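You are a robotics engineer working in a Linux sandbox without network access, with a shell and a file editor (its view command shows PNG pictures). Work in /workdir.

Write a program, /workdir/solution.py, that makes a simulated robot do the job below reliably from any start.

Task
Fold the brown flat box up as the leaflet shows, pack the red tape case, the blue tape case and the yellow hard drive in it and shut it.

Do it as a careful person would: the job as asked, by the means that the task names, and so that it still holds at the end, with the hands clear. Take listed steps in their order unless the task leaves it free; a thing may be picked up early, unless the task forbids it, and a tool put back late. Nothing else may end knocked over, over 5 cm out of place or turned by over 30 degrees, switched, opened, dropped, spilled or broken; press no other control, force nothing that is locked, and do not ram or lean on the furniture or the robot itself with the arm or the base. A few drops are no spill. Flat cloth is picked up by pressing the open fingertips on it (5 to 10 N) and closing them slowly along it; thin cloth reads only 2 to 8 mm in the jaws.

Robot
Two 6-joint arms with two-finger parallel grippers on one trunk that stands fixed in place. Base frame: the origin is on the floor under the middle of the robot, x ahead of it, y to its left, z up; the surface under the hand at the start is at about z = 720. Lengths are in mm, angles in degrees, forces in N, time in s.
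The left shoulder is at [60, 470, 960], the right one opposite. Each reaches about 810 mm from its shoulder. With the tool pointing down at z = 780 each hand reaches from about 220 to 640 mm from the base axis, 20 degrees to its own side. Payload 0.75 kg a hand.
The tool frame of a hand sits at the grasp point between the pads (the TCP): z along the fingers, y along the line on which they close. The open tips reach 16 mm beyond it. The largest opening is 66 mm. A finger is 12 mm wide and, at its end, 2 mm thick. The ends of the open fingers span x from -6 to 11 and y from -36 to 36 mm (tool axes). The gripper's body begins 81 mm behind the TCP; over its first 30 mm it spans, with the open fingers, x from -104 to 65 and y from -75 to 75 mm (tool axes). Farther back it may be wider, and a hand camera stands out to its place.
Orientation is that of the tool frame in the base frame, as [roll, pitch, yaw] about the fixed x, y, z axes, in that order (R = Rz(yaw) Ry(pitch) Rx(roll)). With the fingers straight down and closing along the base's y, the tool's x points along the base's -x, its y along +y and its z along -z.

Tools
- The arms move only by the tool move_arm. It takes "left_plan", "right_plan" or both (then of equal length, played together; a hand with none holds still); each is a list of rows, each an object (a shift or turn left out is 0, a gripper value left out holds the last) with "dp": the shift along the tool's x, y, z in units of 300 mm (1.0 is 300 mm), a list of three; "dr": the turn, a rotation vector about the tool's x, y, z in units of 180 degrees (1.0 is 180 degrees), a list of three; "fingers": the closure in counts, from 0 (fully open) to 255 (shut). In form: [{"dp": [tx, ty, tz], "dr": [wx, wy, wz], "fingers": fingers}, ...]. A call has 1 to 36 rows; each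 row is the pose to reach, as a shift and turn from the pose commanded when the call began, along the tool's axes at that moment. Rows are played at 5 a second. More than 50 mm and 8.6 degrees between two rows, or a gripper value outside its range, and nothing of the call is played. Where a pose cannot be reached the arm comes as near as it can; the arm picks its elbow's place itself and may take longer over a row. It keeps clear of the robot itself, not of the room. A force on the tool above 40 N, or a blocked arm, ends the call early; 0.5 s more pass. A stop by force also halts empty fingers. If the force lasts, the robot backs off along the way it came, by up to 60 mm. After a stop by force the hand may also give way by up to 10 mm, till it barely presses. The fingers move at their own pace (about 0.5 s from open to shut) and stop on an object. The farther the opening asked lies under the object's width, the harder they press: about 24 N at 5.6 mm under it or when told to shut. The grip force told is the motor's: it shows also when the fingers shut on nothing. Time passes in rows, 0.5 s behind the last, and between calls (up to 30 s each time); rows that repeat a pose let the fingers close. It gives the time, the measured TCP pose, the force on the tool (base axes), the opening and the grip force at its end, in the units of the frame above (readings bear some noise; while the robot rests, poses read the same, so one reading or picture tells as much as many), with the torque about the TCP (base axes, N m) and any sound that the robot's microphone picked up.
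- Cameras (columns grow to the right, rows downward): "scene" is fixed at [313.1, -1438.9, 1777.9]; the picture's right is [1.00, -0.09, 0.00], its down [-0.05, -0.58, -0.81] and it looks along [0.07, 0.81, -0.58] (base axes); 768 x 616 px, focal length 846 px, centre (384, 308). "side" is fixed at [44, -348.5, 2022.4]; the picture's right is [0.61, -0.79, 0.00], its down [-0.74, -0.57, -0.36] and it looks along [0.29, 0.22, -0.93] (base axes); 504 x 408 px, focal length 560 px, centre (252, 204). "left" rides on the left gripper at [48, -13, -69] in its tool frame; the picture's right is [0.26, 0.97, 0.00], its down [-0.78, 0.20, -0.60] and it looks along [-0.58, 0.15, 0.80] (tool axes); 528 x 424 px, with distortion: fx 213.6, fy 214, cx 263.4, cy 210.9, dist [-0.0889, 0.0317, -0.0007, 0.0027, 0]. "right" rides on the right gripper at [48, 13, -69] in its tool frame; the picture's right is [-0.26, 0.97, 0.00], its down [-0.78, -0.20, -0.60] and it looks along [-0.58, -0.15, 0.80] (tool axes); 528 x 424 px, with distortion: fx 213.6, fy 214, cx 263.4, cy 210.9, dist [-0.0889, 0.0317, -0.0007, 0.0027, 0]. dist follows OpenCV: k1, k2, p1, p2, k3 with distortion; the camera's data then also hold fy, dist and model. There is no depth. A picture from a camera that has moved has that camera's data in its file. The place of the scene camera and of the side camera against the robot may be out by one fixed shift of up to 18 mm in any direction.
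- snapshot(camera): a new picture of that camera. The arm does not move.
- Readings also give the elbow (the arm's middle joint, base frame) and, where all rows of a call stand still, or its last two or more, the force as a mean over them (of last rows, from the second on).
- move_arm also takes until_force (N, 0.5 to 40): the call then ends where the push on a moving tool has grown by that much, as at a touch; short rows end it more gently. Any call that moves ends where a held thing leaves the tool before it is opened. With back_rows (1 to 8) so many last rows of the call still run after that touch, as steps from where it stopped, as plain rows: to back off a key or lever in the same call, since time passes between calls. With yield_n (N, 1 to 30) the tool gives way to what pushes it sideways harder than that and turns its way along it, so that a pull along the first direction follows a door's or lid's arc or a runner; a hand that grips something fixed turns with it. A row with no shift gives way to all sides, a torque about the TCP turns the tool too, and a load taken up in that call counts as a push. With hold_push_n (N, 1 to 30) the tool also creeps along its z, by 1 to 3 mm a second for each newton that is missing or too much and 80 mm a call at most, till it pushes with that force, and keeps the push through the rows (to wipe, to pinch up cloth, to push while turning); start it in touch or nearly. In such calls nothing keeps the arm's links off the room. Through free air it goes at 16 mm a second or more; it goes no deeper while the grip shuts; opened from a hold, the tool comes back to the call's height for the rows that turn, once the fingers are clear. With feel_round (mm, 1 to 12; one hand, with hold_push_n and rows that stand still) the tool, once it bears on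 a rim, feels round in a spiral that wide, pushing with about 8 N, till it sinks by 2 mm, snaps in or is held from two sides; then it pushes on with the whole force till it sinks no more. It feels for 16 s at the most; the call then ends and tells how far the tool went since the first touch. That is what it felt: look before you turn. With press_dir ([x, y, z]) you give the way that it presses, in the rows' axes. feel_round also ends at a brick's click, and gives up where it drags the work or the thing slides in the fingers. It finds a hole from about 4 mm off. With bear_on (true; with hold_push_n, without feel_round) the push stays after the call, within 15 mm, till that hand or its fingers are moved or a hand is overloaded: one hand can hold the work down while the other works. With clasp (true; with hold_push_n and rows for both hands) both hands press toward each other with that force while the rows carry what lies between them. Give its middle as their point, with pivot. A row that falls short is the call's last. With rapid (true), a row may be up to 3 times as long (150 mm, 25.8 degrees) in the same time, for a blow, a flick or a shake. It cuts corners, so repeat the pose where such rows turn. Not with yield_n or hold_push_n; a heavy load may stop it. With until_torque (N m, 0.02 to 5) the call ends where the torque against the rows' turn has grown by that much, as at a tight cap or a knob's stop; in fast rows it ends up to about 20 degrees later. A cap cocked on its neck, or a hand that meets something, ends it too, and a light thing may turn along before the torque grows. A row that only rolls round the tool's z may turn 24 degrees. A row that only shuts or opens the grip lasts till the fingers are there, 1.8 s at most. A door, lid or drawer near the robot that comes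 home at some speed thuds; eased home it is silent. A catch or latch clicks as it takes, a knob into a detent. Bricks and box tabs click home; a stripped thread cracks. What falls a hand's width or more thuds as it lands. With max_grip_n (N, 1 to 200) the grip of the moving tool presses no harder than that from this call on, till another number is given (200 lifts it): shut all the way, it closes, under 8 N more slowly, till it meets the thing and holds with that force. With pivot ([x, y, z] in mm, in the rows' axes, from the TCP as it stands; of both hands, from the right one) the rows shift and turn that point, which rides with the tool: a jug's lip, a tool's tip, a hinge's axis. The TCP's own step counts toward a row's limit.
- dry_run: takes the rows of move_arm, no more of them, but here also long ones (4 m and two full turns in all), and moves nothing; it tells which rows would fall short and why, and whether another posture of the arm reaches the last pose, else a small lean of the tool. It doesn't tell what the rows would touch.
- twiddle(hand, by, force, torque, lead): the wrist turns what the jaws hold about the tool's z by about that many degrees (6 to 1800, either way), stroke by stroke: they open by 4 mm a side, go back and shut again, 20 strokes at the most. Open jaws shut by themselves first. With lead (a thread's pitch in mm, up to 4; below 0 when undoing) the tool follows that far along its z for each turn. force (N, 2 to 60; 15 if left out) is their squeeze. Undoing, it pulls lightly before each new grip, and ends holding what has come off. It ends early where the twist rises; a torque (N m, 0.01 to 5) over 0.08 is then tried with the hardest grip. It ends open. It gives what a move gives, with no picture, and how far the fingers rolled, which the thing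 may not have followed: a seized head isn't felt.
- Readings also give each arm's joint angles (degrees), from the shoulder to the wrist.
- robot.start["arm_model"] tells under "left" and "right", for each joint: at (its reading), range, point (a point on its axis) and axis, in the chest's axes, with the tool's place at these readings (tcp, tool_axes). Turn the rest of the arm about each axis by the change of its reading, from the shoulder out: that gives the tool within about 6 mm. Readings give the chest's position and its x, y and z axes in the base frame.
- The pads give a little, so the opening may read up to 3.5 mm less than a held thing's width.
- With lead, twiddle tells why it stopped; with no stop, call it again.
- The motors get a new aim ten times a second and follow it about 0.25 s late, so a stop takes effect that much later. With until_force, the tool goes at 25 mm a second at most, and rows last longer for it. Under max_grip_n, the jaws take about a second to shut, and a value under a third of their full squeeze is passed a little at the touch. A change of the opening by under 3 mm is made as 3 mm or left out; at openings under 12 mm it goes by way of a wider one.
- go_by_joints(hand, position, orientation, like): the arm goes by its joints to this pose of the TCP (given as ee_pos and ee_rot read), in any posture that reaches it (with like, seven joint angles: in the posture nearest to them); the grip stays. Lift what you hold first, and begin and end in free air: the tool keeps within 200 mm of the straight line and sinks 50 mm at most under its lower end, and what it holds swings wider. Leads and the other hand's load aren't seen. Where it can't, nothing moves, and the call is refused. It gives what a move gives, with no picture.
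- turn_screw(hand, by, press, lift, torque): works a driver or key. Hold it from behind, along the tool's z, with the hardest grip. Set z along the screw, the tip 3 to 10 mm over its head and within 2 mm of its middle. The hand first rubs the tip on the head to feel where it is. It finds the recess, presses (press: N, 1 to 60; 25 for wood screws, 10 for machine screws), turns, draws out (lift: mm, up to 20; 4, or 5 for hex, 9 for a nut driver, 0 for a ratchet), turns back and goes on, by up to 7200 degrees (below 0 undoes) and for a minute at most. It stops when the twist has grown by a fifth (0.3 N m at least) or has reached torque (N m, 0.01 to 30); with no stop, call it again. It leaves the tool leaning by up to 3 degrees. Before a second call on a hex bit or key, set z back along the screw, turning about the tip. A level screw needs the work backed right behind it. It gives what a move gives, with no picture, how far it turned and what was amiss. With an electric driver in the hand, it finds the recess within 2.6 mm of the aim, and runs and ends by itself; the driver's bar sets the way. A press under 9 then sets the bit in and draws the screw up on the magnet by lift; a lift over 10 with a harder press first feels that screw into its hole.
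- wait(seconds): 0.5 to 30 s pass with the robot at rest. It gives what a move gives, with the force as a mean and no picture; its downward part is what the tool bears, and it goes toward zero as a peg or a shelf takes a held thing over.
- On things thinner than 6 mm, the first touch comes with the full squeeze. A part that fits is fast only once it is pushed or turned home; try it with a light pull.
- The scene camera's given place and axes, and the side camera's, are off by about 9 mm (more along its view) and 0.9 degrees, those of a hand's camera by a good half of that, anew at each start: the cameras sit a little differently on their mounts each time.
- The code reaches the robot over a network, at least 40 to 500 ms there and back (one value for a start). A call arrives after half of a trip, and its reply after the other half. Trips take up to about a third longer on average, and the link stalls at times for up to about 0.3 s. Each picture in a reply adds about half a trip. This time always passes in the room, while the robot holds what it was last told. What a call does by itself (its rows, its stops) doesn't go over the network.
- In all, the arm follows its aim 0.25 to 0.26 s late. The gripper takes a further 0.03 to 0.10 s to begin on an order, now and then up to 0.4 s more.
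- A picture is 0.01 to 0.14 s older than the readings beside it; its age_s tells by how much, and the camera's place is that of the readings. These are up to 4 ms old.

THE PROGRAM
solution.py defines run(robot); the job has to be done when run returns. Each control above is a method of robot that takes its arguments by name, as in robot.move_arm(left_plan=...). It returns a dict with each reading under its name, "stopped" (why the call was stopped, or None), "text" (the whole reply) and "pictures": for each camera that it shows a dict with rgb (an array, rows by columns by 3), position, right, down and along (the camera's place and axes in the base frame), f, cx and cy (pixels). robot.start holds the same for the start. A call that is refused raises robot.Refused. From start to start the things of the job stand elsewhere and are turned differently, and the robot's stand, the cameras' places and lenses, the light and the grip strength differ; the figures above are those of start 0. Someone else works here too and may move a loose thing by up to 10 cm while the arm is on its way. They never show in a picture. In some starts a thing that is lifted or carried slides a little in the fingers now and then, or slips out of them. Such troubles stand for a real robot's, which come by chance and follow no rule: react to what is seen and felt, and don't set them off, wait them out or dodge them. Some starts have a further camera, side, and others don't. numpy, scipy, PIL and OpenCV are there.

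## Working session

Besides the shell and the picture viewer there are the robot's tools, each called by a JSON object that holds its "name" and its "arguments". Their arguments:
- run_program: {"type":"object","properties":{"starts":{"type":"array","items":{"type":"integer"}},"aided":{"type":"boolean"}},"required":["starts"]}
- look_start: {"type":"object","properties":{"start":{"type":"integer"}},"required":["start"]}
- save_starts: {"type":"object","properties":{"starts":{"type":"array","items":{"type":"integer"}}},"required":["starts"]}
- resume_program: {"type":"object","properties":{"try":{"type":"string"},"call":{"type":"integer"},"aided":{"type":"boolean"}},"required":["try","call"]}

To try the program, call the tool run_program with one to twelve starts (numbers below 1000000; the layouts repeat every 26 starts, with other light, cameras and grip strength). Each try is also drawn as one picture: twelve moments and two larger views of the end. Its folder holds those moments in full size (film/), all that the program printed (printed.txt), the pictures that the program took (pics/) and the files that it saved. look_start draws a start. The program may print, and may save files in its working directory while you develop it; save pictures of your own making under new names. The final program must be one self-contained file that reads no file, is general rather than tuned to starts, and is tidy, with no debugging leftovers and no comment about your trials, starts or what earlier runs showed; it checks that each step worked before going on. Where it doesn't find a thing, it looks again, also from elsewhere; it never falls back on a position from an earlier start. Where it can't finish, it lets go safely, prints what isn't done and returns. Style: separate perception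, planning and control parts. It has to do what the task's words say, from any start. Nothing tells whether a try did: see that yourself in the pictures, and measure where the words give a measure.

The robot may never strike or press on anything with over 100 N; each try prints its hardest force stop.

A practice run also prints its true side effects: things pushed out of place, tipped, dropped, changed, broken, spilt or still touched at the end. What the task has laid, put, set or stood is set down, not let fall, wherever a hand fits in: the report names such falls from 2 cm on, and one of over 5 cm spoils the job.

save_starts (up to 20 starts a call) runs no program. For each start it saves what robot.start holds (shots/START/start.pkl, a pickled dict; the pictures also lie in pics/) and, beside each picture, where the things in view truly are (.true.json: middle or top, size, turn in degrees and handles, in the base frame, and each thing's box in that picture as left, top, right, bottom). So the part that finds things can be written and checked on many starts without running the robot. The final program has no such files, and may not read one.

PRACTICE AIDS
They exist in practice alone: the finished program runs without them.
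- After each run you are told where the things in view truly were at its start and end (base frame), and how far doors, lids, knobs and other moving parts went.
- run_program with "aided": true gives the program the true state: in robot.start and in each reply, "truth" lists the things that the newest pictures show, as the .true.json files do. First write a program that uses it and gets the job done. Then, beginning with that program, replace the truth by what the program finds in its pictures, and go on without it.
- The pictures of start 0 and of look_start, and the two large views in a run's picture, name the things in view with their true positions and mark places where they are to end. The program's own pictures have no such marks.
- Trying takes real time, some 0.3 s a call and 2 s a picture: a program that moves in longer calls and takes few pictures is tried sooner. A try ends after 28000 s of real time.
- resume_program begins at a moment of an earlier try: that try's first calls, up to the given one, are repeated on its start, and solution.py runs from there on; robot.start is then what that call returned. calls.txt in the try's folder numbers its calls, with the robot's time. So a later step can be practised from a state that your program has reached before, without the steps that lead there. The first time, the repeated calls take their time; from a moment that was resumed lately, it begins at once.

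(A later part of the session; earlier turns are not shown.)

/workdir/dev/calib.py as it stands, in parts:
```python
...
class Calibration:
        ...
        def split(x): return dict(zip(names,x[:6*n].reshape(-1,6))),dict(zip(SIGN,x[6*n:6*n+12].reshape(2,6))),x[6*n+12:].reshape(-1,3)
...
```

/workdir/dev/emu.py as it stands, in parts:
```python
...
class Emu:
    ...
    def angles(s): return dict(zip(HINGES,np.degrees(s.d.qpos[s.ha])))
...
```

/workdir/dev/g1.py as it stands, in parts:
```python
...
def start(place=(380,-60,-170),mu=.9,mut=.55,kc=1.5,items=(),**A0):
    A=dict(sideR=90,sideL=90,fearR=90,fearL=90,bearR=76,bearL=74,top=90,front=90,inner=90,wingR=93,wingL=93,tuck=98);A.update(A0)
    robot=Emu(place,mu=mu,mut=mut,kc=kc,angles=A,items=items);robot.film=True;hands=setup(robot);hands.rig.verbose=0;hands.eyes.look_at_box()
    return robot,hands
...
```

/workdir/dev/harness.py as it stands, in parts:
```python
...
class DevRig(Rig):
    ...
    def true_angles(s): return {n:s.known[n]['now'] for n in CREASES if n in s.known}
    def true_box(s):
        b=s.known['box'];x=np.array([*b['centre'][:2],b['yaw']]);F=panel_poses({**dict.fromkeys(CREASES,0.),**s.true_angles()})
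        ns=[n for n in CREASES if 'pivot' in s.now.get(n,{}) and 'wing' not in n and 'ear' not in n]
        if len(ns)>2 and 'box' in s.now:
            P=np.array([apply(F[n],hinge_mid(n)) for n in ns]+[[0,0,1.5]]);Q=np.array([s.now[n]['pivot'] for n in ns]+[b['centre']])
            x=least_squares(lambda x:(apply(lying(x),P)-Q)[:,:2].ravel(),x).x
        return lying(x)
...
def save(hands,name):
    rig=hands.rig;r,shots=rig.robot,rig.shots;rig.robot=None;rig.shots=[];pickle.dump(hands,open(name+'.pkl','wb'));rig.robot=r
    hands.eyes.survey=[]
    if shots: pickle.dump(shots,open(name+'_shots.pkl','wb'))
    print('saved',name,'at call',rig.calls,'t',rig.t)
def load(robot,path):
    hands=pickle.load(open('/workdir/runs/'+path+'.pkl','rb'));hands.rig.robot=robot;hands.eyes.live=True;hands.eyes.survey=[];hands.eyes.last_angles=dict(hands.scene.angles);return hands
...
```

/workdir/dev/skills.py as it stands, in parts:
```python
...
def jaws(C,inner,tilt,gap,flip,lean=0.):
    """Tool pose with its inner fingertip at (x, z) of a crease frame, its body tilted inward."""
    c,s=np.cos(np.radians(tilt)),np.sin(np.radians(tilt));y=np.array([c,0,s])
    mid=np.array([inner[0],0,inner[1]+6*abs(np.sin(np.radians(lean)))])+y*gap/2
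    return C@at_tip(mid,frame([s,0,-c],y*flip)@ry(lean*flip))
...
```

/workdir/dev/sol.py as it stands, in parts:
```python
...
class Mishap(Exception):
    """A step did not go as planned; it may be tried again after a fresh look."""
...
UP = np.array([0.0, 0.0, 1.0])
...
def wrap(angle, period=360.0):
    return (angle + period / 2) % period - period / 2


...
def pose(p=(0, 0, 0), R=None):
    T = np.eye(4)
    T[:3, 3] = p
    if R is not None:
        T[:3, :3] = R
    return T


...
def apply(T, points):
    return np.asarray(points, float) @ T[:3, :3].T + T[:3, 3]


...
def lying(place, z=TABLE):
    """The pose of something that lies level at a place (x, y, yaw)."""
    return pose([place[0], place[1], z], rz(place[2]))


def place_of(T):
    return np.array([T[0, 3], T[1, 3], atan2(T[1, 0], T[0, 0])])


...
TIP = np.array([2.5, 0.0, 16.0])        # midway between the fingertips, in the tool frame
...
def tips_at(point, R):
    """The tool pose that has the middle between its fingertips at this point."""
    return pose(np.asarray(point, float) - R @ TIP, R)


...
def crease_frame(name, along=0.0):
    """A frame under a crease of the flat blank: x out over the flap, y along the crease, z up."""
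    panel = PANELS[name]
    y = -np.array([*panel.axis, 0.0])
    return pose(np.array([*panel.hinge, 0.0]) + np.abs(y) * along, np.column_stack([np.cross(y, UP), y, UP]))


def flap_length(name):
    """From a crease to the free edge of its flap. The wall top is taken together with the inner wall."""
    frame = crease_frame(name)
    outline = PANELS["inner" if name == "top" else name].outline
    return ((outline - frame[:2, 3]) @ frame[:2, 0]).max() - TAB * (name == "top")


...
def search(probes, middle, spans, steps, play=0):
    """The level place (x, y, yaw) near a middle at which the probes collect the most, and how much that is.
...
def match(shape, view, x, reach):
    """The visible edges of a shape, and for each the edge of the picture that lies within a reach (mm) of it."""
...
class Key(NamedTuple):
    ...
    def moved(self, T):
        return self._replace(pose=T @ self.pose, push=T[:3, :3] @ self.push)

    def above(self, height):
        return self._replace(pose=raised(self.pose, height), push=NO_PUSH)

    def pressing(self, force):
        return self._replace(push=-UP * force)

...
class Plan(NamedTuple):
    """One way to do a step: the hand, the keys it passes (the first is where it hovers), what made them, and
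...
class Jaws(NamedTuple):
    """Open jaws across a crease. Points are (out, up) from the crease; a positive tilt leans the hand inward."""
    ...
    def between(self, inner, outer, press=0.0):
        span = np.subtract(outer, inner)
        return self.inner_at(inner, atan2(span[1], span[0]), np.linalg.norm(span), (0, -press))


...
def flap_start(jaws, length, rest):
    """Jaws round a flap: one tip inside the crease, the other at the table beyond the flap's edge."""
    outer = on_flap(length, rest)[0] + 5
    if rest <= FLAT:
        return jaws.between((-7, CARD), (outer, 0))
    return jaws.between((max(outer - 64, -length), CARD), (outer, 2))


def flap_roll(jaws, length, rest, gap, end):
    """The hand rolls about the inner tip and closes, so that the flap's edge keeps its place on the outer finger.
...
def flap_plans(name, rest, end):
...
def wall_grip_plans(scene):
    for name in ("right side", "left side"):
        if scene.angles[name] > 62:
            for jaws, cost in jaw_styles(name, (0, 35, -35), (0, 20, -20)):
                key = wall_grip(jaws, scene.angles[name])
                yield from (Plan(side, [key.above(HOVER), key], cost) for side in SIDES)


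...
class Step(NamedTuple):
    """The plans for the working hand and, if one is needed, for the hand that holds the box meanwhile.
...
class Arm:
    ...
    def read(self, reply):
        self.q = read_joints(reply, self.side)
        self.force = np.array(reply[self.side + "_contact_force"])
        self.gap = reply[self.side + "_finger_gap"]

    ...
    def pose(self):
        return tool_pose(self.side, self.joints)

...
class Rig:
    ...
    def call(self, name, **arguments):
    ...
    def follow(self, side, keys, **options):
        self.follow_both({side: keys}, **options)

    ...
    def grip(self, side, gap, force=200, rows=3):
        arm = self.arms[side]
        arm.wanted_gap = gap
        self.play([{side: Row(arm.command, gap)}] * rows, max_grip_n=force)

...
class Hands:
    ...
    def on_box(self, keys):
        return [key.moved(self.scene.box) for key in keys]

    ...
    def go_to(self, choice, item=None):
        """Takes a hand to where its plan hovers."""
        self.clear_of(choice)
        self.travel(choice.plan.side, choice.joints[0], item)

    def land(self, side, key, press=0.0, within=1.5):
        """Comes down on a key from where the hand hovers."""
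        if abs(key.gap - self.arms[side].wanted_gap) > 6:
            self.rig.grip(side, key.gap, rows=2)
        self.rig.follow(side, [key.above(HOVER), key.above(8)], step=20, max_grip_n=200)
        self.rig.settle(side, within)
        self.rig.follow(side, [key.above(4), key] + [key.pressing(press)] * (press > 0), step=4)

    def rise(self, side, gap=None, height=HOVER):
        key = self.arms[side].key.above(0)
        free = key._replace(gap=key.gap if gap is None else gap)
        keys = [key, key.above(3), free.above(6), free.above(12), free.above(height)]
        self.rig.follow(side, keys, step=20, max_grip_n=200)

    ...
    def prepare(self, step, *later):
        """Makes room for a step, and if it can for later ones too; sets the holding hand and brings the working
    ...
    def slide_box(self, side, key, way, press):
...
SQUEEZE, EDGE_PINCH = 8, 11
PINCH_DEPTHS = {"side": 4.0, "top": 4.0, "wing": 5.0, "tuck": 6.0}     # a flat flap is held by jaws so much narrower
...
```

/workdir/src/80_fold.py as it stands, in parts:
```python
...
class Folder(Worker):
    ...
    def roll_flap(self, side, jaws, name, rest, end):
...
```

```bash
cd /workdir; cat src/60_control.py
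```

```text
# ======================================================================================================
# Control
# ======================================================================================================

STIFFNESS = np.array([5.5, 3.4, 3.9, 1.6, 2.0, 1.0])    # N m for a degree


def droop(side, q, load=np.zeros(6)):
    """How far each joint rests beyond its command, and how far friction holds it back, in degrees.

    Pressing down takes weight off the shoulder, and friction with it.
    """
    reach = np.linalg.norm((chain(side, q)[1] - SHOULDER[side])[:2])
    relief = np.clip(1 - load[1] / 7.5, 0.5, 1)
    return (np.array([0, 0.175 + 0.0026 * reach, 0.41, 0, 0, 0]),
            np.array([0.18, (0.025 + 0.0026 * reach) * relief, 0.46, 0.26, 0.33, 0.25]))


def read_pose(reply, side):
    R = Rotation.from_euler("xyz", reply[side + "_ee_rot"], degrees=True).as_matrix()
    return pose(reply[side + "_ee_pos"], R)


def read_joints(reply, side):
    """The six joint angles, refined by the tool's pose, which is read more finely."""
    q = np.delete(np.array(reply[side + "_joint angles"], float), 2)
    fine = joints_for(side, read_pose(reply, side), q)
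    return fine if fine is not None and np.abs(fine - q).max() < 0.6 else q


class Row(NamedTuple):
    """What one hand is told for a fifth of a second."""
    command: np.ndarray
    gap: float

    def seen_from(self, start):
        step = inv(start) @ self.command
        return {"dp": list(step[:3, 3] / 300), "dr": list(rotvec(step[:3, :3]) / 180),
                "fingers": int(round(np.clip(255 * (1 - self.gap / OPEN), 0, 255)))}


def playable(rows, last):
    """The rows of one call, with long ones divided, and how many of the given rows are done before each."""
    plan, done = [], [0]
    for index, row in enumerate(rows):
        count = 1 + int(max(max(np.divide(apart(last[side], row[side].command), (48, 8.3))) for side in row))
        plan += [{side: Row(blend(last[side], command, i / count), gap) for side, (command, gap) in row.items()}
                 for i in range(1, count + 1)]
        done += [index] * (count - 1) + [index + 1]
        last = {side: row[side].command for side in row}
    return plan[:36], done


def harmless(reply):
    """Card that slides out of the jaws is no reason to stop, and neither is a pose that is all but reached."""
    if reply["stopped"]:
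        return "left the tool" in reply["stopped"]
    shortfalls = re.findall(r"short by ([\d.]+) mm and ([\d.]+) deg", reply["text"])
    return bool(shortfalls) and (np.array(shortfalls, float) < [2, 5]).all()


class Arm:
    """One arm's readings, and the commands that make its soft joints reach a key."""

    def __init__(self, side, start):
        self.side = side
        self.offset = np.zeros(6)       # true joint angles less read ones
        self.read(start)
        self.wanted_gap = OPEN
        self.give_up()

    def read(self, reply):
        self.q = read_joints(reply, self.side)
        self.force = np.array(reply[self.side + "_contact_force"])
        self.gap = reply[self.side + "_finger_gap"]

    def give_up(self):
        """Takes the arm as it stands for the aim."""
        self.aim, self.command = self.q.copy(), tool_pose(self.side, self.q - droop(self.side, self.q)[0])
        self.sense, self.load, self.push, self.at = np.zeros(6), np.zeros(6), NO_PUSH, 0.0

    @property
    def joints(self):
        return self.q + self.offset

    @property
    def pose(self):
        return tool_pose(self.side, self.joints)

    @property
    def key(self):
        return Key(tool_pose(self.side, self.aim + self.offset), self.wanted_gap, self.push, self.at)

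    @property
    def shape(self):
        return ArmShape.at(self.side, [self.joints], self.gap)

    @property
    def miss(self):
        """How far the fingertips stand from where they should."""
        return apply(self.pose, TIP) - apply(self.key.pose, TIP)

    def row_for(self, key, fingers):
        q = joints_for(self.side, key.pose, self.aim + self.offset)
        if q is None or (q < JOINT_RANGE[:, 0] + 2).any() or (q > JOINT_RANGE[:, 1] - 2).any():
            raise Mishap(f"a pose is out of the {self.side} hand's reach")
        torque = jacobian(self.side, q, TIP + [0, key.at, 0]).T @ key.push * np.degrees(1e-3)
        self.push, self.at, self.wanted_gap = key.push, key.at, key.gap if fingers else self.wanted_gap
        return Row(tool_pose(self.side, self.command_for_joints(q, torque / STIFFNESS)), self.wanted_gap)

    def command_for_joints(self, q, load):
        q = q - self.offset
        self.sense = np.clip(self.sense + (q + load - self.aim - self.load) / 0.15, -1, 1)
        self.aim, self.load = q, load
        sag, friction = droop(self.side, q, load)
        return q + load - sag + friction * self.sense

    def corrected_command(self):
        """The command that takes out what is left of each joint's error."""
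        error = np.where(np.abs(self.aim - self.q) < 0.08, 0.0, self.aim - self.q)
        sag, friction = droop(self.side, self.aim, self.load)
        onward = joints_for(self.side, self.command, self.q) + error
        back = self.aim + self.load - sag + 0.8 * friction * np.sign(error)
        command = np.where(error * self.sense < 0, back, onward)
        self.sense = np.where(error != 0, np.sign(error), self.sense)
        return command


class Rig:
    """The robot's calls: keys in, rows out. A call that is stopped or refused raises Mishap."""

    def __init__(self, robot):
        self.robot = robot
        self.arms = {side: Arm(side, robot.start) for side in SIDES}
        self.heard = ""

    def call(self, name, **arguments):
        try:
            reply = getattr(self.robot, name)(**arguments)
        except self.robot.Refused as refusal:
            raise Mishap(f"{name} was refused: {refusal}") from None
        if "left_ee_pos" in reply:
            for arm in self.arms.values():
                arm.read(reply)
        self.heard += " ".join(line for line in reply["text"].lower().splitlines() if line.startswith("heard"))
        return reply

    def picture(self, camera):
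        return self.call("snapshot", camera=camera)["pictures"][camera]

    def send(self, side):
        """Takes an arm to its command by the joints. Gives the reason if it was stopped."""
        T = self.arms[side].command
        like = np.insert(joints_for(side, T, self.arms[side].aim), 2, 0)
        return self.call("go_by_joints", hand=side, position=list(T[:3, 3]), like=list(like),
                         orientation=list(Rotation.from_matrix(T[:3, :3]).as_euler("xyz", degrees=True)))["stopped"]

    def resume(self, moving):
        """A stop leaves both arms with commands that no reading shows. Sets known ones, first for an arm at rest."""
        for side in sorted(SIDES, key=lambda side: side in moving):
            with contextlib.suppress(Mishap):
                self.send(side)

    def abandon(self, moving):
        for side in moving:
            self.arms[side].give_up()
        self.resume(moving)

    def jump(self, side, q):
        """Goes by the joints, through free air."""
        arm = self.arms[side]
        arm.command, arm.push = tool_pose(side, arm.command_for_joints(q, np.zeros(6))), NO_PUSH
        try:
            if stop := self.send(side):
                raise Mishap(f"the {side} arm was stopped: {stop}")
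        except Mishap:
            self.abandon([side])
            raise

    def follow(self, side, keys, **options):
        self.follow_both({side: keys}, **options)

    def follow_both(self, ways, step=12.0, turn=7.0, dwell=0, fingers=True, **options):
        """Moves the hands together through keys in the base frame, by about 'step' mm and 'turn' degrees a row."""
        rows, arms = [], {side: copy.copy(self.arms[side]) for side in ways}
        for keys in zip(*ways.values()):
            legs = [(arm, arm.key, key) for arm, key in zip(arms.values(), keys)]
            sizes = [(*apart(last.pose, key.pose), np.linalg.norm(key.push - last.push)) for _, last, key in legs]
            count = int(np.ceil(max(np.divide(sizes, (step, turn, 7)).max(), 1) - 0.05))
            for t in np.arange(1, count + 1) / count:
                rows.append({arm.side: arm.row_for(last.toward(key, t), fingers) for arm, last, key in legs})
        for side, arm in arms.items():
            vars(self.arms[side]).update(vars(arm))
        self.play(rows + rows[-1:] * dwell, **options)

    def grip(self, side, gap, force=200, rows=3):
        arm = self.arms[side]
        arm.wanted_gap = gap
        self.play([{side: Row(arm.command, gap)}] * rows, max_grip_n=force)

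    def settle(self, side, within=1.5):
        """Takes out the error that friction leaves. A larger one means that something is in the way."""
        arm = self.arms[side]
        for _ in range(3):
            if within < np.linalg.norm(arm.miss) < 16:
                self.play([{side: Row(tool_pose(side, arm.corrected_command()), arm.wanted_gap)}])

    def play(self, rows, carrying=False, **options):
        """Plays rows, each a Row for every hand that moves."""
        arms, stops = [self.arms[side] for side in rows[0]], 0
        while rows:
            plan, done = playable(rows, {arm.side: arm.command for arm in arms})
            plans = {arm.side + "_plan": [row[arm.side].seen_from(arm.command) for row in plan] for arm in arms}
            try:
                reply = self.call("move_arm", **plans, **options)
                stop = reply["stopped"] or "out of reach" * ("out of reach" in reply["text"])
                if stop and (carrying or stops > 3 or not harmless(reply)):
                    raise Mishap(f"a move ended early: {stop}")
            except Mishap:
                self.abandon(list(plan[0]))
                raise
            stopped_in = re.search(r"row (\d+)", stop)
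            played = min(int(stopped_in[1]), len(plan)) if stopped_in else len(plan)
            for arm in arms:
                arm.command = plan[played - 1][arm.side].command
            if stop:
                self.resume(list(plan[0]))
            rows = rows[done[played]:]
            stops += bool(stop)
```

```bash
cd /workdir/runs; cat > /tmp/tk.py <<'E'
import re,glob,sys
for d in sorted(glob.glob('/workdir/runs/07[3-6]_*')):
    L=open(d+'/printed.txt').read().splitlines()
    if not any('== done' in l for l in L): continue
    out=[]
    for key in ('rs','ls','to','rw','lw','tu'):
        seq=[]
        for l in L:
            m=re.match(r'\d+ t\d+ .*\*%s=(-?\d+)(?:\((-?\d+)\))?'%key,l)
            if m and '*ba' not in l and '*fr' not in l: seq.append(m[2] or m[1])
        out.append(key+':'+','.join(seq))
    print(d[-12:],' '.join(out))
E
python3 /tmp/tk.py | cut -c1-200
```

```text
/073_start53 rs:17,36,91 ls:18,37,93 to:8,14,30,42,72 rw:18,88 lw:18,97 tu:23,55
/073_start55 rs:13,33,90 ls:19,41,86 to:4,6,8,17,27,32,46,71 rw:18,94 lw:19,96 tu:20,55
/073_start56 rs:16,35,87 ls:15,37,82,86 to: rw: lw: tu:
/073_start58 rs:19,43,91 ls:18,40,94 to:10,21,29,42,47,72 rw:18,91 lw:18,93 tu:21,55
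/073_start59 rs:18,42,92 ls:18,42,96 to:7,17,29,40,51,72 rw:18,93 lw:17,92 tu:21,54
/073_start60 rs:17,41,91 ls:19,43,96 to:10,18,32,42,49,73 rw:19,93 lw:18,92 tu:20,56
/073_start62 rs:18,39,91 ls:17,36,94 to:7,8,9,10,16,23,31,44,50,73 rw:19,92 lw:18,94 tu:20,54
/073_start63 rs:14,34,89 ls:17,39,94 to:9,21,27,43,50,70 rw:18,95 lw:18,93 tu:20,56
/073_start64 rs:17,37,94 ls:18,46,96 to:10,21,35,43,48,73 rw:18,92 lw:15,91 tu:20,54
/073_start67 rs:17,35,90 ls:19,40,83,92 to:10,24,34,46,71 rw:17,92 lw:16,92 tu:4,22,52
/074_start54 rs:19,44,91 ls:16,38,94 to:12,26,39,48,71 rw:19,91 lw:20,95 tu:23,57
/074_start57 rs:19,42,91 ls:20,40,84 to:9,18,32,44,46,72 rw:20,90 lw:20,96 tu:19,49
/074_start61 rs:19,36,94 ls:18,37,94 to:9,20,33,48,73 rw:20,92 lw:18,94 tu:22,55
/074_start68 rs:19,42,91 ls:9,29,85 to:10,22,37,48,72 rw:18,96 lw:18,93 tu:21,58
/074_start69 rs:19,39,92 ls:4,22,42,92 to:3,1,5,7,7,15,22,30,42,50,71 rw:21,92 lw:20,92 tu:21,56
/074_start70 rs:20,42,92 ls:16,37,91 to:12,21,31,43,50,71 rw:20,90 lw:19,93 tu:20,61
/074_start72 rs:0,2,21,44,92 ls:-0,2,17,34,92 to:1,4,7,8,9,10,17,28,46,55,78 rw:20,94 lw:13,91 tu:19,60
/074_start73 rs:17,39,91 ls:20,38,95 to:12,25,39,46,53,72 rw:20,94 lw:19,94 tu:22,57
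/074_start75 rs:18,39,92 ls:19,40,99 to:11,26,43,51,71 rw:1,20,92 lw:2,19,95 tu:2,20,58
/074_start82 rs:19,41,90 ls:18,36,94 to:13,27,43,50,73 rw:23,90 lw:19,93 tu:4,19,58
076_start129 rs:16,40,91 ls:20,38,96 to:9,21,34,48,73 rw:18,91 lw:18,93 tu:21,56
076_start131 rs:19,43,91 ls:1,19,41,91 to:10,13,30,45,50,71 rw:18,93 lw:18,94 tu:0,3,0,0,0,4,0,0,3,0,4,0,0,0,0,0,4,0,3,0
076_start133 rs:6,6,26,50,95 ls:16,36,94 to:4,4,5,7,7,14,22,35,45,51,51,73 rw:19,92 lw:21,95 tu:4,17,54
076_start136 rs:18,42,91 ls:19,36,94 to:7,23,37,48,71 rw:19,91 lw:17,92 tu:22,59
076_start137 rs:20,42,93 ls:14,35,86 to:4,9,28,46,72 rw:20,93 lw:18,91 tu:18,60
076_start138 rs:18,42,93 ls:18,37,95 to:10,23,31,44,49,72 rw:20,90 lw:18,95 tu:20,37,57
076_start140 rs:19,41,92 ls:18,42,95 to:2,3,6,19,33,49,73 rw:19,90 lw:20,95 tu:21,53
076_start141 rs:19,37,84 ls:18,39,98 to:10,20,30,46,54,72 rw:20,93 lw:18,90 tu:3,1,1,20,60
076_start142 rs:19,45,92 ls:19,43,95 to:10,24,39,45,72 rw:19,90 lw:7,8,20,92 tu:22,56
076_start145 rs:19,46,91 ls:19,39,90 to:13,24,34,47,72 rw:20,92 lw:19,92 tu:23,55
```

```bash
cd /workdir/runs; cat > /tmp/tk2.py <<'E'
import re,glob,sys
for d in sorted(glob.glob('/workdir/runs/07[46]_*')):
    L=open(d+'/printed.txt').read().splitlines()
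    idx=[i for i,l in enumerate(L) if re.match(r'\d+ t\d+ \*tu=',l)]
    if not idx: continue
    i=idx[0];j=i-1
    while not re.match(r'\d+ t\d+ ',L[j]): j-=1
    blk=[l for l in L[j+1:i] if re.match(r'\d+ [lr]\d',l)]
    k=[n for n,l in enumerate(blk) if re.search(r'g\d+/(?:[5-9]|1\d)\b',l)]
    if k: print(d[-8:],' | '.join(re.sub(r'^\d+ ','',re.sub(r' B\d+,\S+','',l)).strip() for l in blk[k[0]:k[0]+3]),'=>',L[i].split('*')[1].strip())
E
python3 /tmp/tk2.py | cut -c1-220
```

```text
_start54 r1 [0 255 3][1 297 0] F[1 0 16] g42/11 | r4 [0 255 3][0 297 3] F[4 5 22] g42/11 tu=5 | r9 [0 255 3][0 287 26] F[7 5 25] g38/4 tu=49 => tu=23
_start57 r1 [1 255 2][1 298 0] F[-2 0 18] g43/9 | r4 [1 255 2][1 298 2] F[-5 3 18] g43/8 tu=5 | r9 [1 257 3][1 288 25] F[4 4 22] g37/2 tu=46 => tu=10(19)
_start61 r1 [41 258 3][41 298 1] F[2 5 22] g40/11 | r4 [41 260 3][41 298 3] F[4 4 22] g38/11 tu=4 | r9 [41 262 4][41 288 25] F[9 6 27] g34/7 tu=46 => tu=22
_start68 r1 [1 257 3][1 297 0] F[2 0 19] g40/8 | r4 [1 258 3][1 296 2] F[-4 2 19] g39/9 tu=4 | r9 [1 260 3][1 287 25] F[7 5 24] g34/6 tu=46 => tu=21
_start69 r1 [-1 256 3][-1 298 0] F[-2 1 19] g42/9 | r4 [-1 256 3][-1 297 3] F[2 2 20] g42/9 tu=4 | r9 [-1 258 4][-1 288 26] F[6 6 24] g37/4 tu=46 => tu=21
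_start70 r1 [-1 258 2][-1 298 0] F[-2 -2 15] g40/9 | r4 [-1 258 2][-1 298 2] F[1 4 19] g39/10 tu=4 | r9 [-1 265 3][-1 288 21] F[4 7 24] g29/0 tu=18 => tu=20
_start72 r1 [-3 258 4][-3 297 1] F[-4 -1 20] g39/10 | r4 [-3 260 4][-3 297 4] F[0 3 20] g37/10 tu=4 | r9 [-3 264 5][-3 288 25] F[3 8 23] g32/4 tu=42 => tu=19
_start73 r1 [0 256 1][0 298 -2] F[-3 -1 13] g42/9 | r4 [0 256 1][0 298 1] F[0 1 13] g42/9 tu=5 | r9 [0 257 2][0 287 24] F[5 6 22] g37/6 tu=48 => tu=22
_start75 r1 [0 256 1][-1 298 -2] F[-1 -3 13] g42/9 | r4 [0 256 1][-1 298 1] F[4 4 19] g42/9 tu=5 | r9 [-1 258 2][-1 285 22] F[5 5 22] g33/0 tu=1 => tu=2
_start82 r1 [2 256 0][2 298 -2] F[-2 2 12] g43/9 | r4 [2 256 1][2 298 0] F[-3 2 12] g42/9 tu=5 | r9 [1 259 2][1 287 21] F[7 3 23] g34/0 tu=1 => tu=4 lw=102(96)
start129 r1 [1 256 2][1 298 0] F[-1 0 13] g42/10 | r4 [1 256 2][1 298 2] F[2 2 23] g42/9 tu=5 | r9 [1 258 3][1 288 25] F[4 6 23] g37/4 tu=47 => tu=21 lw=102(96)
start131 r1 [-39 257 1][-39 297 -1] F[0 1 19] g40/9 | r4 [-39 258 2][-39 297 2] F[-5 3 16] g38/9 tu=5 | r9 [-39 261 3][-39 285 21] F[3 4 20] g30/0 tu=0 => tu=6(0)
start133 r1 [-1 256 2][-1 297 0] F[-5 0 18] g42/10 | r4 [-1 257 2][-1 297 2] F[0 2 18] g40/10 tu=4 | r9 [-1 258 3][-1 282 22] F[4 4 22] g31/0 tu=1 => tu=4
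start136 r1 [-1 256 3][-1 298 0] F[-2 0 20] g41/9 | r4 [-1 257 3][-1 298 3] F[1 3 18] g41/8 tu=4 | r9 [-1 259 4][-1 288 26] F[5 5 25] g36/7 tu=47 => tu=22
start137 r1 [0 258 2][0 298 0] F[4 0 21] g40/9 | r4 [0 258 2][0 297 2] F[4 4 26] g39/11 tu=5 | r9 [0 259 3][0 287 25] F[5 6 25] g36/7 tu=47 => tu=18 lw=100(93)
start138 r1 [0 257 2][0 299 -1] F[2 2 15] g41/9 | r4 [0 258 2][0 299 1] F[1 3 19] g40/10 tu=5 | r9 [0 259 3][0 288 25] F[6 6 24] g36/6 tu=47 => tu=9(20)
start140 r1 [2 257 2][2 297 0] F[4 0 17] g40/9 | r4 [2 258 2][2 297 2] F[-3 3 18] g39/9 tu=4 | r9 [2 260 3][2 287 25] F[8 6 27] g35/9 tu=47 => tu=21
start141 r1 [0 254 2][0 296 -1] F[0 0 16] g43/9 | r4 [0 254 2][0 296 2] F[-7 3 16] g42/9 tu=5 | r9 [0 258 3][0 286 22] F[5 3 21] g34/0 tu=0 => tu=3
start142 r1 [0 258 2][-1 298 0] F[1 1 16] g40/9 | r4 [-1 260 2][-1 298 2] F[3 2 19] g38/9 tu=5 | r9 [-1 262 3][-1 288 24] F[5 8 23] g33/6 tu=45 => tu=22 lw=103(94)
start145 r1 [1 255 3][1 297 0] F[1 0 15] g42/10 | r4 [0 255 3][0 297 3] F[1 4 12] g42/10 tu=5 | r9 [0 255 4][0 286 26] F[7 4 24] g38/5 tu=49 => tu=23
```

```bash
cd /workdir; cat > dev/probe.py <<'E'
from harness import *
class Prober(Folder):
    v={}
    def lift_flat_flap(self, side, jaws, name, rest):
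        v=self.v;arm, length = self.rig.arms[side], flap_length(name)
        self.rig.grip(side, 0, force=v.get('pinch',EDGE_PINCH), rows=1)
        if arm.gap < length - 5: raise Mishap("the finger missed the edge")
        roll=flap_roll(jaws, length, rest, arm.gap, 180)
        push=jaws.crease[:3,:3]@np.array([-v.get('lat',4),0,-v.get('press',21)])
        keys = self.hands.on_box([k._replace(push=push) for k in roll.values()])
        out = (self.scene.box @ jaws.crease)[:3, 0]
        off=apply(arm.pose, TIP) - apply(keys[0].pose, TIP)
        shift = pose(out * (off @ out))
        self.scene.box, keys = shift @ self.scene.box, [key.moved(shift) for key in keys]
        if v.get('z'): keys=[k.moved(pose(UP*min(off[2],0))) for k in keys]
        n=v.get('first',2)
        self.rig.follow(side, keys[:n], turn=3, fingers=False)
        if arm.gap < length - 6: raise Mishap("the edge slipped")
        depth=v.get('depth',PINCH_DEPTHS[name.split()[-1]])
        if depth: arm.wanted_gap = arm.gap - depth
        if v.get('pre'): self.rig.grip(side,arm.wanted_gap,rows=1)
        self.rig.chunk=v.get('chunk',0)
        self.rig.follow(side, keys[n::v.get('skip',1)], turn=v.get('turn',9), fingers=False, max_grip_n=v.get('force',200))
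        self.rig.chunk=0
    def trial(self,name,v,end=100):
        self.v=v;print('--',name,v)
        plans=[p for p in flap_plans(name,0,end) if v.get('ok',lambda p:True)(p)]
        plan=self.hands.prepare(Step(plans));j=plan.style
        print('   plan',plan.side,j.crease[:2,3],j.flip,j.lean,place_of(self.scene.box).round())
        self.roll_flap(plan.side,plan.style,name,0,end)
        got=self.rig.true_angles()[name]+(self.rig.true_angles()['inner'] if name=='top' else 0);self.angles[name]=self.rig.true_angles()[name];print('   => %.0f'%got);return got
def series(robot,run,name,variants,stop=8):
    hands=load(robot,run);hands.rig.verbose=9;hands.rig.other=False;P=Prober(hands)
    for v in variants:
        if P.trial(name,v)>stop: break
E
cat > solution.py <<'E'
import sys
sys.path.insert(0,'/workdir/dev')
from probe import *
@guard
def run(robot):
    series(robot,'076_start131/s0','tuck',[{},{'chunk':1},{'press':27,'lat':7}])
E
```

```text
(no output)
```

{"name": "resume_program", "arguments": {"try": "076_start131", "call": 36, "aided": true}}

```text
start 131: the program ran to its end; ended at 87 s after 14 calls; force stops 0; side effects: none; picture: runs/077_start131/film.png
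truly, at the start (base frame, mm): brown flat box middle [421.0, -96.0, 721.0], turned 174.0 degrees; red tape case middle [362.0, 358.0, 740.0], turned 25.0 degrees; brown flat box inside top [421.0, -98.0, 723.0], turned 174.0 degrees; blue tape case middle [398.0, 281.0, 740.0], turned 25.0 degrees; yellow hard drive middle [434.0, 204.0, 740.0], turned 25.0 degrees; small work board middle [398.0, 281.0, 726.0], turned 25.0 degrees; brown flat box right side middle [298.0, -84.0, 721.0], turned to 0.0 degrees (shut 90.0, open 0.0); brown flat box right back ear middle [289.0, -181.0, 721.0], turned to 0.0 degrees (shut 90.0, open 0.0); brown flat box back wall middle [411.0, -194.0, 721.0], turned to -0.0 degrees (shut 90.0, open 0.0); brown flat box right front ear middle [309.0, 16.0, 721.0], turned to -0.0 degrees (shut 90.0, open 0.0); brown flat box front wall middle [431.0, 2.0, 721.0], turned to -0.0 degrees (shut 90.0, open 0.0); brown flat box wall top middle [433.0, 27.0, 721.0], turned to -0.0 degrees (shut 90.0, open 0.0); brown flat box inner wall middle [436.0, 51.0, 721.0], turned to 0.0 degrees (shut 90.0, open 0.0); brown flat box right lid wing middle [289.0, -278.0, 721.0], turned to 0.0 degrees (shut 90.0, open 0.0); brown flat box lid middle [402.0, -286.0, 721.0], turned to 0.0 degrees (shut 90.0, open 0.0); brown flat box left side middle [543.0, -108.0, 721.0], turned to 0.0 degrees (shut 90.0, open 0.0)
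truly, at the end (base frame, mm): brown flat box middle [422.0, -96.0, 722.0], turned 174.0 degrees; red tape case middle [362.0, 358.0, 740.0], turned 25.0 degrees; brown flat box inside top [421.0, -98.0, 723.0], turned 174.0 degrees; blue tape case middle [398.0, 281.0, 740.0], turned 25.0 degrees; yellow hard drive middle [434.0, 204.0, 740.0], turned 25.0 degrees; brown flat box lid flap middle [393.0, -374.0, 727.0], turned to 20.2 degrees (shut 90.0, open 0.0); red synthesiser plug middle [441.0, -414.0, 727.0], turned -90.0 degrees; brown flat box lid middle [402.0, -287.0, 722.0], turned to -0.0 degrees (shut 90.0, open 0.0); red synthesiser plug middle [441.0, -456.0, 727.0], turned -90.0 degrees; brown flat box right lid wing middle [289.0, -278.0, 722.0], turned to 0.3 degrees (shut 90.0, open 0.0); blue synthesiser plug middle [441.0, -498.0, 727.0], turned -90.0 degrees; brown flat box left lid wing middle [515.0, -301.0, 722.0], turned to 0.1 degrees (shut 90.0, open 0.0); blue synthesiser plug middle [441.0, -540.0, 727.0], turned -90.0 degrees; brown flat box back wall middle [412.0, -194.0, 722.0], turned to 0.0 degrees (shut 90.0, open 0.0); brown flat box right back ear middle [289.0, -181.0, 722.0], turned to 0.0 degrees (shut 90.0, open 0.0); yellow synthesiser plug middle [441.0, -582.0, 727.0], turned -90.0 degrees
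truly, parts that move: brown flat box right side turns from 90 (shut) to 0 (open) degrees: 0 at the start, 0 to 0 on the way, 0 at the end; brown flat box right back ear turns from 90 (shut) to 0 (open) degrees: 0 at the start, 0 to 0 on the way, 0 at the end; brown flat box back wall turns from 90 (shut) to 0 (open) degrees: -0 at the start, -0 to -0 on the way, 0 at the end; brown flat box right front ear turns from 90 (shut) to 0 (open) degrees: -0 at the start, -0 to -0 on the way, -0 at the end; brown flat box front wall turns from 90 (shut) to 0 (open) degrees: -0 at the start, -0 to -0 on the way, -0 at the end; brown flat box wall top turns from 90 (shut) to 0 (open) degrees: -0 at the start, -0 to -0 on the way, -0 at the end; brown flat box inner wall turns from 90 (shut) to 0 (open) degrees: 0 at the start, 0 to 0 on the way, 0 at the end; brown flat box right lid wing turns from 90 (shut) to 0 (open) degrees: 0 at the start, 0 to 0.3 on the way, 0.3 at the end
```

```bash
cd /workdir; d=$(ls -d runs/* | tail -1); echo $d; grep -v '^ *$' $d/printed.txt | cut -c1-140
```

```text
runs/077_start131
-- tuck {}
   plan right [ 40.  262.5] -1 0 [421. -99. 174.]
44 r4 [41 256 2][41 305 -1] F[0 -2 6] g48/0 B421,-96,174 
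45 r1 [42 260 2][42 297 0] F[0 -1 11] g37/8 B420,-98,174 
46 r4 [41 260 2][42 297 2] F[4 4 21] g37/9 tu=4
   => 20
```

```bash
cd /workdir; cat >> dev/probe.py <<'E'
class Tester(Prober):
    """rolls only within the elastic range"""
    def test(self,name,v,along,flip,lean,side='right'):
        H,rig=self.hands,self.rig;arm=rig.arms[side];length=flap_length(name);jaws=Jaws(crease_frame(name,along),flip,lean)
        plans=[p for p in flap_plans(name,0,100) if p.side==side and p.style.flip==flip and p.style.lean==lean and np.allclose(p.style.crease,jaws.crease)]
        self.scene.box=lying(place_of(rig.true_box())+self.eyes.bias)
        pick=H.pick(Step(plans),-12)
        if not pick: return print('--',along,flip,lean,'no room')
        H.go_to(pick.work);start=flap_start(jaws,length,0)
        if v.get('tilt'): start=jaws.between((-7,CARD+v['tilt']),(length+5,0))
        H.land(side,start.moved(self.scene.box),press=v.get('land',9));T=lambda:'%.0f/g%.0f/%.0f/z%.1f'%(rig.true_angles()[name],arm.gap,rig.last[side+'_grasp_force'],apply(arm.pose,TIP)[2]-TABLE);out=[]
        try:
            rig.grip(side, 0, force=v.get('pinch',EDGE_PINCH), rows=1);out.append(T())
            if arm.gap < length - 5: raise Mishap("missed")
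            roll=flap_roll(jaws, length, 0, arm.gap, 180)
            push=jaws.crease[:3,:3]@np.array([-v.get('lat',4),0,-v.get('press',21)])
            keys = H.on_box([k._replace(push=push) for k in roll.values()])
            o = (self.scene.box @ jaws.crease)[:3, 0];off=apply(arm.pose, TIP) - apply(keys[0].pose, TIP)
            keys=[key.moved(pose(o * (off @ o)+UP*min(off[2],0)*v.get('z',0))) for key in keys]
            n=v.get('first',2);rig.follow(side, keys[:n], turn=3, fingers=False);out.append(T())
            depth=v.get('depth',PINCH_DEPTHS[name.split()[-1]])
            if depth: arm.wanted_gap = arm.gap - depth
            rig.follow(side, keys[n:4], turn=v.get('turn',9), fingers=False, max_grip_n=v.get('force',200));out.append(T())
            rig.call('wait',seconds=1.5);out.append(T())
        except Mishap as m: out.append(str(m)[:30])
        arm.wanted_gap=arm.gap;rig.follow(side,[arm.key.pressing(11)],fingers=False);rig.grip(side,50,rows=2);H.rise(side)
        print('--',along,flip,lean,v,' '.join(out),'rest %.1f'%rig.true_angles()[name])
def tests(robot,run,name,cases):
    hands=load(robot,run);hands.rig.verbose=0;P=Tester(hands);hands.eyes.bias=wrap(place_of(hands.scene.box)-place_of(hands.rig.true_box()))
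    for c in cases: P.test(name,*c)
E
cat > solution.py <<'E'
import sys
sys.path.insert(0,'/workdir/dev')
from probe import *
@guard
def run(robot):
    tests(robot,'076_start131/s0','tuck',[({},a,f,l) for a in (-40,40,0) for f in (1,-1) for l in (0,15,-15)][:14])
E
```

```text
(no output)
```

{"name": "resume_program", "arguments": {"try": "076_start131", "call": 36, "aided": true}}

```text
start 131: the program ran to its end; ended at 253 s after 91 calls; force stops 0; side effects: none; picture: runs/078_start131/film.png
truly, at the start (base frame, mm): brown flat box middle [421.0, -96.0, 721.0], turned 174.0 degrees; red tape case middle [362.0, 358.0, 740.0], turned 25.0 degrees; brown flat box inside top [421.0, -98.0, 723.0], turned 174.0 degrees; blue tape case middle [398.0, 281.0, 740.0], turned 25.0 degrees; yellow hard drive middle [434.0, 204.0, 740.0], turned 25.0 degrees; small work board middle [398.0, 281.0, 726.0], turned 25.0 degrees; brown flat box right side middle [298.0, -84.0, 721.0], turned to 0.0 degrees (shut 90.0, open 0.0); brown flat box right back ear middle [289.0, -181.0, 721.0], turned to 0.0 degrees (shut 90.0, open 0.0); brown flat box back wall middle [411.0, -194.0, 721.0], turned to -0.0 degrees (shut 90.0, open 0.0); brown flat box right front ear middle [309.0, 16.0, 721.0], turned to -0.0 degrees (shut 90.0, open 0.0); brown flat box front wall middle [431.0, 2.0, 721.0], turned to -0.0 degrees (shut 90.0, open 0.0); brown flat box wall top middle [433.0, 27.0, 721.0], turned to -0.0 degrees (shut 90.0, open 0.0); brown flat box inner wall middle [436.0, 51.0, 721.0], turned to 0.0 degrees (shut 90.0, open 0.0); brown flat box right lid wing middle [289.0, -278.0, 721.0], turned to 0.0 degrees (shut 90.0, open 0.0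); brown flat box lid middle [402.0, -286.0, 721.0], turned to 0.0 degrees (shut 90.0, open 0.0); brown flat box left side middle [543.0, -108.0, 721.0], turned to 0.0 degrees (shut 90.0, open 0.0)
truly, at the end (base frame, mm): brown flat box middle [430.0, -98.0, 722.0], turned 174.0 degrees; red tape case middle [362.0, 358.0, 740.0], turned 25.0 degrees; brown flat box inside top [429.0, -100.0, 723.0], turned 174.0 degrees; blue tape case middle [398.0, 281.0, 740.0], turned 25.0 degrees; yellow hard drive middle [434.0, 204.0, 740.0], turned 25.0 degrees; brown flat box lid flap middle [399.0, -376.0, 722.0], turned to 0.3 degrees (shut 90.0, open 0.0); red synthesiser plug middle [441.0, -414.0, 727.0], turned -90.0 degrees; brown flat box lid middle [408.0, -288.0, 721.0], turned to 0.0 degrees (shut 90.0, open 0.0); red synthesiser plug middle [441.0, -456.0, 727.0], turned -90.0 degrees; blue synthesiser plug middle [441.0, -498.0, 727.0], turned -90.0 degrees; brown flat box right lid wing middle [295.0, -278.0, 722.0], turned to 0.4 degrees (shut 90.0, open 0.0); brown flat box left lid wing middle [521.0, -303.0, 722.0], turned to 0.5 degrees (shut 90.0, open 0.0); blue synthesiser plug middle [441.0, -540.0, 727.0], turned -90.0 degrees; brown flat box back wall middle [419.0, -195.0, 722.0], turned to -0.0 degrees (shut 90.0, open 0.0); red synthesiser lead middle [580.0, -435.0, 723.0]; yellow synthesiser plug middle [441.0, -582.0, 727.0], turned -90.0 degrees
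truly, parts that move: brown flat box right side turns from 90 (shut) to 0 (open) degrees: 0 at the start, 0 to 0 on the way, 0 at the end; brown flat box right back ear turns from 90 (shut) to 0 (open) degrees: 0 at the start, 0 to 0.1 on the way, 0.1 at the end; brown flat box back wall turns from 90 (shut) to 0 (open) degrees: -0 at the start, -0.2 to -0 on the way, -0 at the end; brown flat box right front ear turns from 90 (shut) to 0 (open) degrees: -0 at the start, -0 to -0 on the way, -0 at the end; brown flat box front wall turns from 90 (shut) to 0 (open) degrees: -0 at the start, -0 to -0 on the way, -0 at the end; brown flat box wall top turns from 90 (shut) to 0 (open) degrees: -0 at the start, -0 to -0 on the way, -0 at the end; brown flat box inner wall turns from 90 (shut) to 0 (open) degrees: 0 at the start, 0 to 0 on the way, 0 at the end; brown flat box right lid wing turns from 90 (shut) to 0 (open) degrees: 0 at the start, 0 to 0.4 on the way, 0.4 at the end
```

```bash
cd /workdir; d=$(ls -d runs/* | tail -1); echo $d; grep -v '^ *$' $d/printed.txt | cut -c1-140
```

```text
runs/078_start131
-- -40 1 0 no room
-- -40 1 15 no room
-- -40 1 -15 no room
-- -40 -1 0 no room
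-- -40 -1 15 no room
-- -40 -1 -15 no room
-- 40 1 0 {} 0/g40/8/z0.7 5/g39/8/z1.7 14/g37/15/z4.7 14/g37/14/z4.7 rest 0.3
-- 40 1 15 {} 0/g37/9/z1.7 4/g36/9/z2.6 13/g33/11/z5.6 13/g33/11/z5.6 rest 1.1
-- 40 1 -15 {} 1/g41/9/z2.4 5/g40/9/z3.3 15/g39/15/z6.3 15/g39/14/z6.3 rest 0.3
-- 40 -1 0 {} 0/g39/9/z0.5 5/g38/9/z1.9 14/g37/14/z4.7 14/g37/14/z4.6 rest 0.4
-- 40 -1 15 {} 0/g38/9/z2.1 4/g36/9/z3.3 13/g34/11/z6.2 13/g34/10/z6.2 rest 0.7
-- 40 -1 -15 {} 1/g39/9/z1.7 4/g36/9/z2.7 14/g34/8/z5.8 14/g34/9/z5.7 rest 0.3
-- 0 1 0 {} 0/g40/9/z0.3 4/g38/8/z1.5 13/g36/12/z4.4 13/g36/11/z4.4 rest 0.2
-- 0 1 15 {} 0/g40/9/z1.5 4/g38/9/z2.3 12/g36/10/z5.3 12/g36/10/z5.3 rest 0.3
```

```bash
cd /workdir; python3 - <<'E'
import json
j=json.load(open('/workdir/runs/076_start131/pics/'+sorted(f for f in __import__('os').listdir('/workdir/runs/076_start131/pics') if f.endswith('right.json'))[-2]));print(j['position'],j['along'],j['right'])
E
cat >> dev/probe.py <<'E'
def shove(hands,goal):
    S=hands.scene;here=place_of(S.box);goal=here+wrap(np.array(goal)-here)*[0,0,1]+(np.array(goal)-here)*[1,1,0]
    way=list(np.linspace(here,goal,8)[1:]);key=Key(tips_at([0,60,CARD],DOWN@rz(180)),OPEN)
    p=hands.pick(Step([Plan('right',[Key(tips_at([0,60,CARD],DOWN@rz(s)),OPEN).above(HOVER),Key(tips_at([0,60,CARD],DOWN@rz(s)),OPEN)]) for s in (0,180)]))
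    hands.go_to(p.work);hands.slide_box('right',p.work.plan.keys[1],way,20);print('box at',place_of(hands.rig.true_box()).round())
E
cat > solution.py <<'E'
import sys
sys.path.insert(0,'/workdir/dev')
from probe import *
@guard
def run(robot):
    hands=load(robot,'076_start131/s0');hands.rig.verbose=0;P=Tester(hands);hands.eyes.bias=wrap(place_of(hands.scene.box)-place_of(hands.rig.true_box()))
    shove(hands,[334,-94,199]);save(hands,'p0')
    for c in [({},-40,1,0),({},-40,-1,0)]: P.test('tuck',*c)
    hands.rig.verbose=70
    P.trial('tuck',{'ok':lambda p:p.style.crease[0,3]==-40})
E
```

```text
[332.8, -414.0, 863.2] [0.5916, 0.0813, -0.8021] [-0.0405, 0.9967, 0.0711]
```

{"name": "resume_program", "arguments": {"try": "076_start131", "call": 36, "aided": true}}

```text
start 131: the program ran to its end; ended at 164 s after 61 calls; force stops 0; side effects: none; picture: runs/079_start131/film.png
truly, at the start (base frame, mm): brown flat box middle [421.0, -96.0, 721.0], turned 174.0 degrees; red tape case middle [362.0, 358.0, 740.0], turned 25.0 degrees; brown flat box inside top [421.0, -98.0, 723.0], turned 174.0 degrees; blue tape case middle [398.0, 281.0, 740.0], turned 25.0 degrees; yellow hard drive middle [434.0, 204.0, 740.0], turned 25.0 degrees; small work board middle [398.0, 281.0, 726.0], turned 25.0 degrees; brown flat box right side middle [298.0, -84.0, 721.0], turned to 0.0 degrees (shut 90.0, open 0.0); brown flat box right back ear middle [289.0, -181.0, 721.0], turned to 0.0 degrees (shut 90.0, open 0.0); brown flat box back wall middle [411.0, -194.0, 721.0], turned to -0.0 degrees (shut 90.0, open 0.0); brown flat box right front ear middle [309.0, 16.0, 721.0], turned to -0.0 degrees (shut 90.0, open 0.0); brown flat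 box front wall middle [431.0, 2.0, 721.0], turned to -0.0 degrees (shut 90.0, open 0.0); brown flat box wall top middle [433.0, 27.0, 721.0], turned to -0.0 degrees (shut 90.0, open 0.0); brown flat box inner wall middle [436.0, 51.0, 721.0], turned to 0.0 degrees (shut 90.0, open 0.0); brown flat box right lid wing middle [289.0, -278.0, 721.0], turned to 0.0 degrees (shut 90.0, open 0.0); brown flat box lid middle [402.0, -286.0, 721.0], turned to 0.0 degrees (shut 90.0, open 0.0); brown flat box left side middle [543.0, -108.0, 721.0], turned to 0.0 degrees (shut 90.0, open 0.0)
truly, at the end (base frame, mm): brown flat box middle [360.0, -94.0, 722.0], turned 179.0 degrees; red tape case middle [362.0, 358.0, 740.0], turned 25.0 degrees; brown flat box inside top [360.0, -96.0, 723.0], turned 179.0 degrees; blue tape case middle [398.0, 281.0, 740.0], turned 25.0 degrees; yellow hard drive middle [434.0, 204.0, 740.0], turned 25.0 degrees; brown flat box lid flap middle [356.0, -373.0, 727.0], turned to 19.1 degrees (shut 90.0, open 0.0); red synthesiser plug middle [441.0, -414.0, 727.0], turned -90.0 degrees; red synthesiser plug middle [441.0, -456.0, 727.0], turned -90.0 degrees; brown flat box lid middle [357.0, -286.0, 722.0], turned to -0.0 degrees (shut 90.0, open 0.0); brown flat box left lid wing middle [471.0, -290.0, 722.0], turned to 0.3 degrees (shut 90.0, open 0.0); blue synthesiser plug middle [441.0, -498.0, 727.0], turned -90.0 degrees; blue synthesiser plug middle [441.0, -540.0, 727.0], turned -90.0 degrees; brown flat box right lid wing middle [244.0, -287.0, 722.0], turned to 0.2 degrees (shut 90.0, open 0.0); red synthesiser lead middle [580.0, -435.0, 723.0]; brown flat box back wall middle [358.0, -193.0, 722.0], turned to -0.0 degrees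 (shut 90.0, open 0.0); yellow synthesiser plug middle [441.0, -582.0, 727.0], turned -90.0 degrees
truly, parts that move: brown flat box right side turns from 90 (shut) to 0 (open) degrees: 0 at the start, 0 to 0.3 on the way, 0.3 at the end; brown flat box right back ear turns from 90 (shut) to 0 (open) degrees: 0 at the start, 0 to 0.3 on the way, 0.3 at the end; brown flat box back wall turns from 90 (shut) to 0 (open) degrees: -0 at the start, -0.1 to 0.1 on the way, -0 at the end; brown flat box right front ear turns from 90 (shut) to 0 (open) degrees: -0 at the start, -0 to 0.1 on the way, 0.1 at the end; brown flat box front wall turns from 90 (shut) to 0 (open) degrees: -0 at the start, -0 to 0.1 on the way, 0.1 at the end; brown flat box wall top turns from 90 (shut) to 0 (open) degrees: -0 at the start, -0 to -0 on the way, 0 at the end; brown flat box inner wall turns from 90 (shut) to 0 (open) degrees: 0 at the start, 0 to 0 on the way, 0 at the end; brown flat box right lid wing turns from 90 (shut) to 0 (open) degrees: 0 at the start, 0 to 0.2 on the way, 0.2 at the end
```

```bash
cd /workdir; d=$(ls -d runs/* | tail -1); echo $d; grep -v '^ *$' $d/printed.txt | cut -c1-140
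```

```text
runs/079_start131
46 t74   box [367. -96. 179.]
box at [366. -93. 179.]
saved p0 at call 46 t 74.3
-- -40 1 0 {} 0/g38/9/z0.3 a pose is out of the right han rest 0.1
-- -40 -1 0 {} 0/g40/8/z0.3 4/g38/8/z1.6 14/g37/14/z4.4 14/g37/14/z4.4 rest 0.3
-- tuck {'ok': <function run.<locals>.<lambda> at 0x7f6360e43060>}
72 r4 [1 -1 11] F[-1 0 1] g0/22 B367,-93,179 
73 r4 [1 0 2] F[-3 -1 22] g0/23 
74 r1 [2 1 2] F[-8 -3 10] g0/23 B360,-95,179 
75 r2 [2 1 2] F[-7 -4 10] g0/23 
76 r8 [8 -5 61] F[0 0 -2] g0/22 
81 t136   
   plan right [-40.  262.5] -1 0 [359. -97. 179.]
86 r2 [-41 255 59][-41 304 56] F[-3 -1 -2] g49/0 
87 r4 [-40 255 12][-39 304 9] F[1 0 1] g49/0 
88 r4 [-39 255 2][-39 304 -1] F[-1 -1 9] g49/0 
89 r1 [-38 258 2][-38 297 -1] F[-2 -1 12] g39/9 
90 r4 [-39 259 2][-39 297 2] F[3 3 20] g38/8 tu=4
91 r9 [-40 262 3][-40 287 24] F[7 9 24] g32/3 tu=44
92 r2 [-40 263 4][-40 288 24] F[2 1 0] g32/0 tu=31
TEXT 93 stopped in row 1 (right hand): the held thing left the tool; the commanded pose is now the measured one
93 r8 [-40 263 4][-40 287 24] F[1 2 2] g31/0 tu=19
96 r7 [-40 263 3][-40 321 33] F[-4 -2 8] g65/0 
   => 19
```

```bash
cd /workdir; sed -i "s/        print('--',along,flip,lean,v,' '.join(out),'rest %.1f'%rig.true_angles()\[name\])/        print('--',along,flip,lean,v,' '.join(out),'rest %.1f'%rig.true_angles()[name]);return len(out)==4 and float(out[3].split('\/')[0])>8 if out[-1][0].isdigit() or out[-1][0]=='-' else None/" dev/probe.py; cat >> dev/probe.py <<'E'
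def slide_to(hands,goal):
    S=hands.scene;here=place_of(S.box);goal=here+wrap(np.array(goal)-here)*[0,0,1]+(np.array(goal)-here)*[1,1,0]
    way=list(np.linspace(here,goal,8)[1:]);moves=[inv(S.box)@lying(way[-1])]
    plans=[p._replace(keys=p.keys+[p.keys[-1].moved(moves[0]),p.keys[0].moved(moves[0])]) for p in wall_grip_plans(S)]
    p=hands.pick(Step(plans),-4);hands.go_to(p.work);hands.slide_box(p.work.plan.side,p.work.plan.keys[1],way,0);print('box at',place_of(hands.rig.true_box()).round())
VARIANTS=[{'tilt':1.5},{'press':27,'lat':7},{'depth':3},{'first':1},{'z':1},{'tilt':-1.5},{'land':16}]
E
cat > solution.py <<'E'
import sys
sys.path.insert(0,'/workdir/dev')
from probe import *
@guard
def run(robot):
    hands=load(robot,'076_start131/s1');hands.rig.verbose=0;P=Tester(hands)
    slide_to(hands,[334,-94,199]);save(hands,'p0')
    for c in [(-40,-1,0),(0,-1,0),(40,-1,0),(40,1,0),(0,1,0)]:
        if P.test('tuck',{},*c) is False:
            for v in VARIANTS: P.test('tuck',v,*c)
            for l in (15,-15): P.test('tuck',{},*c[:2],l)
            break
E
```

```text
(no output)
```

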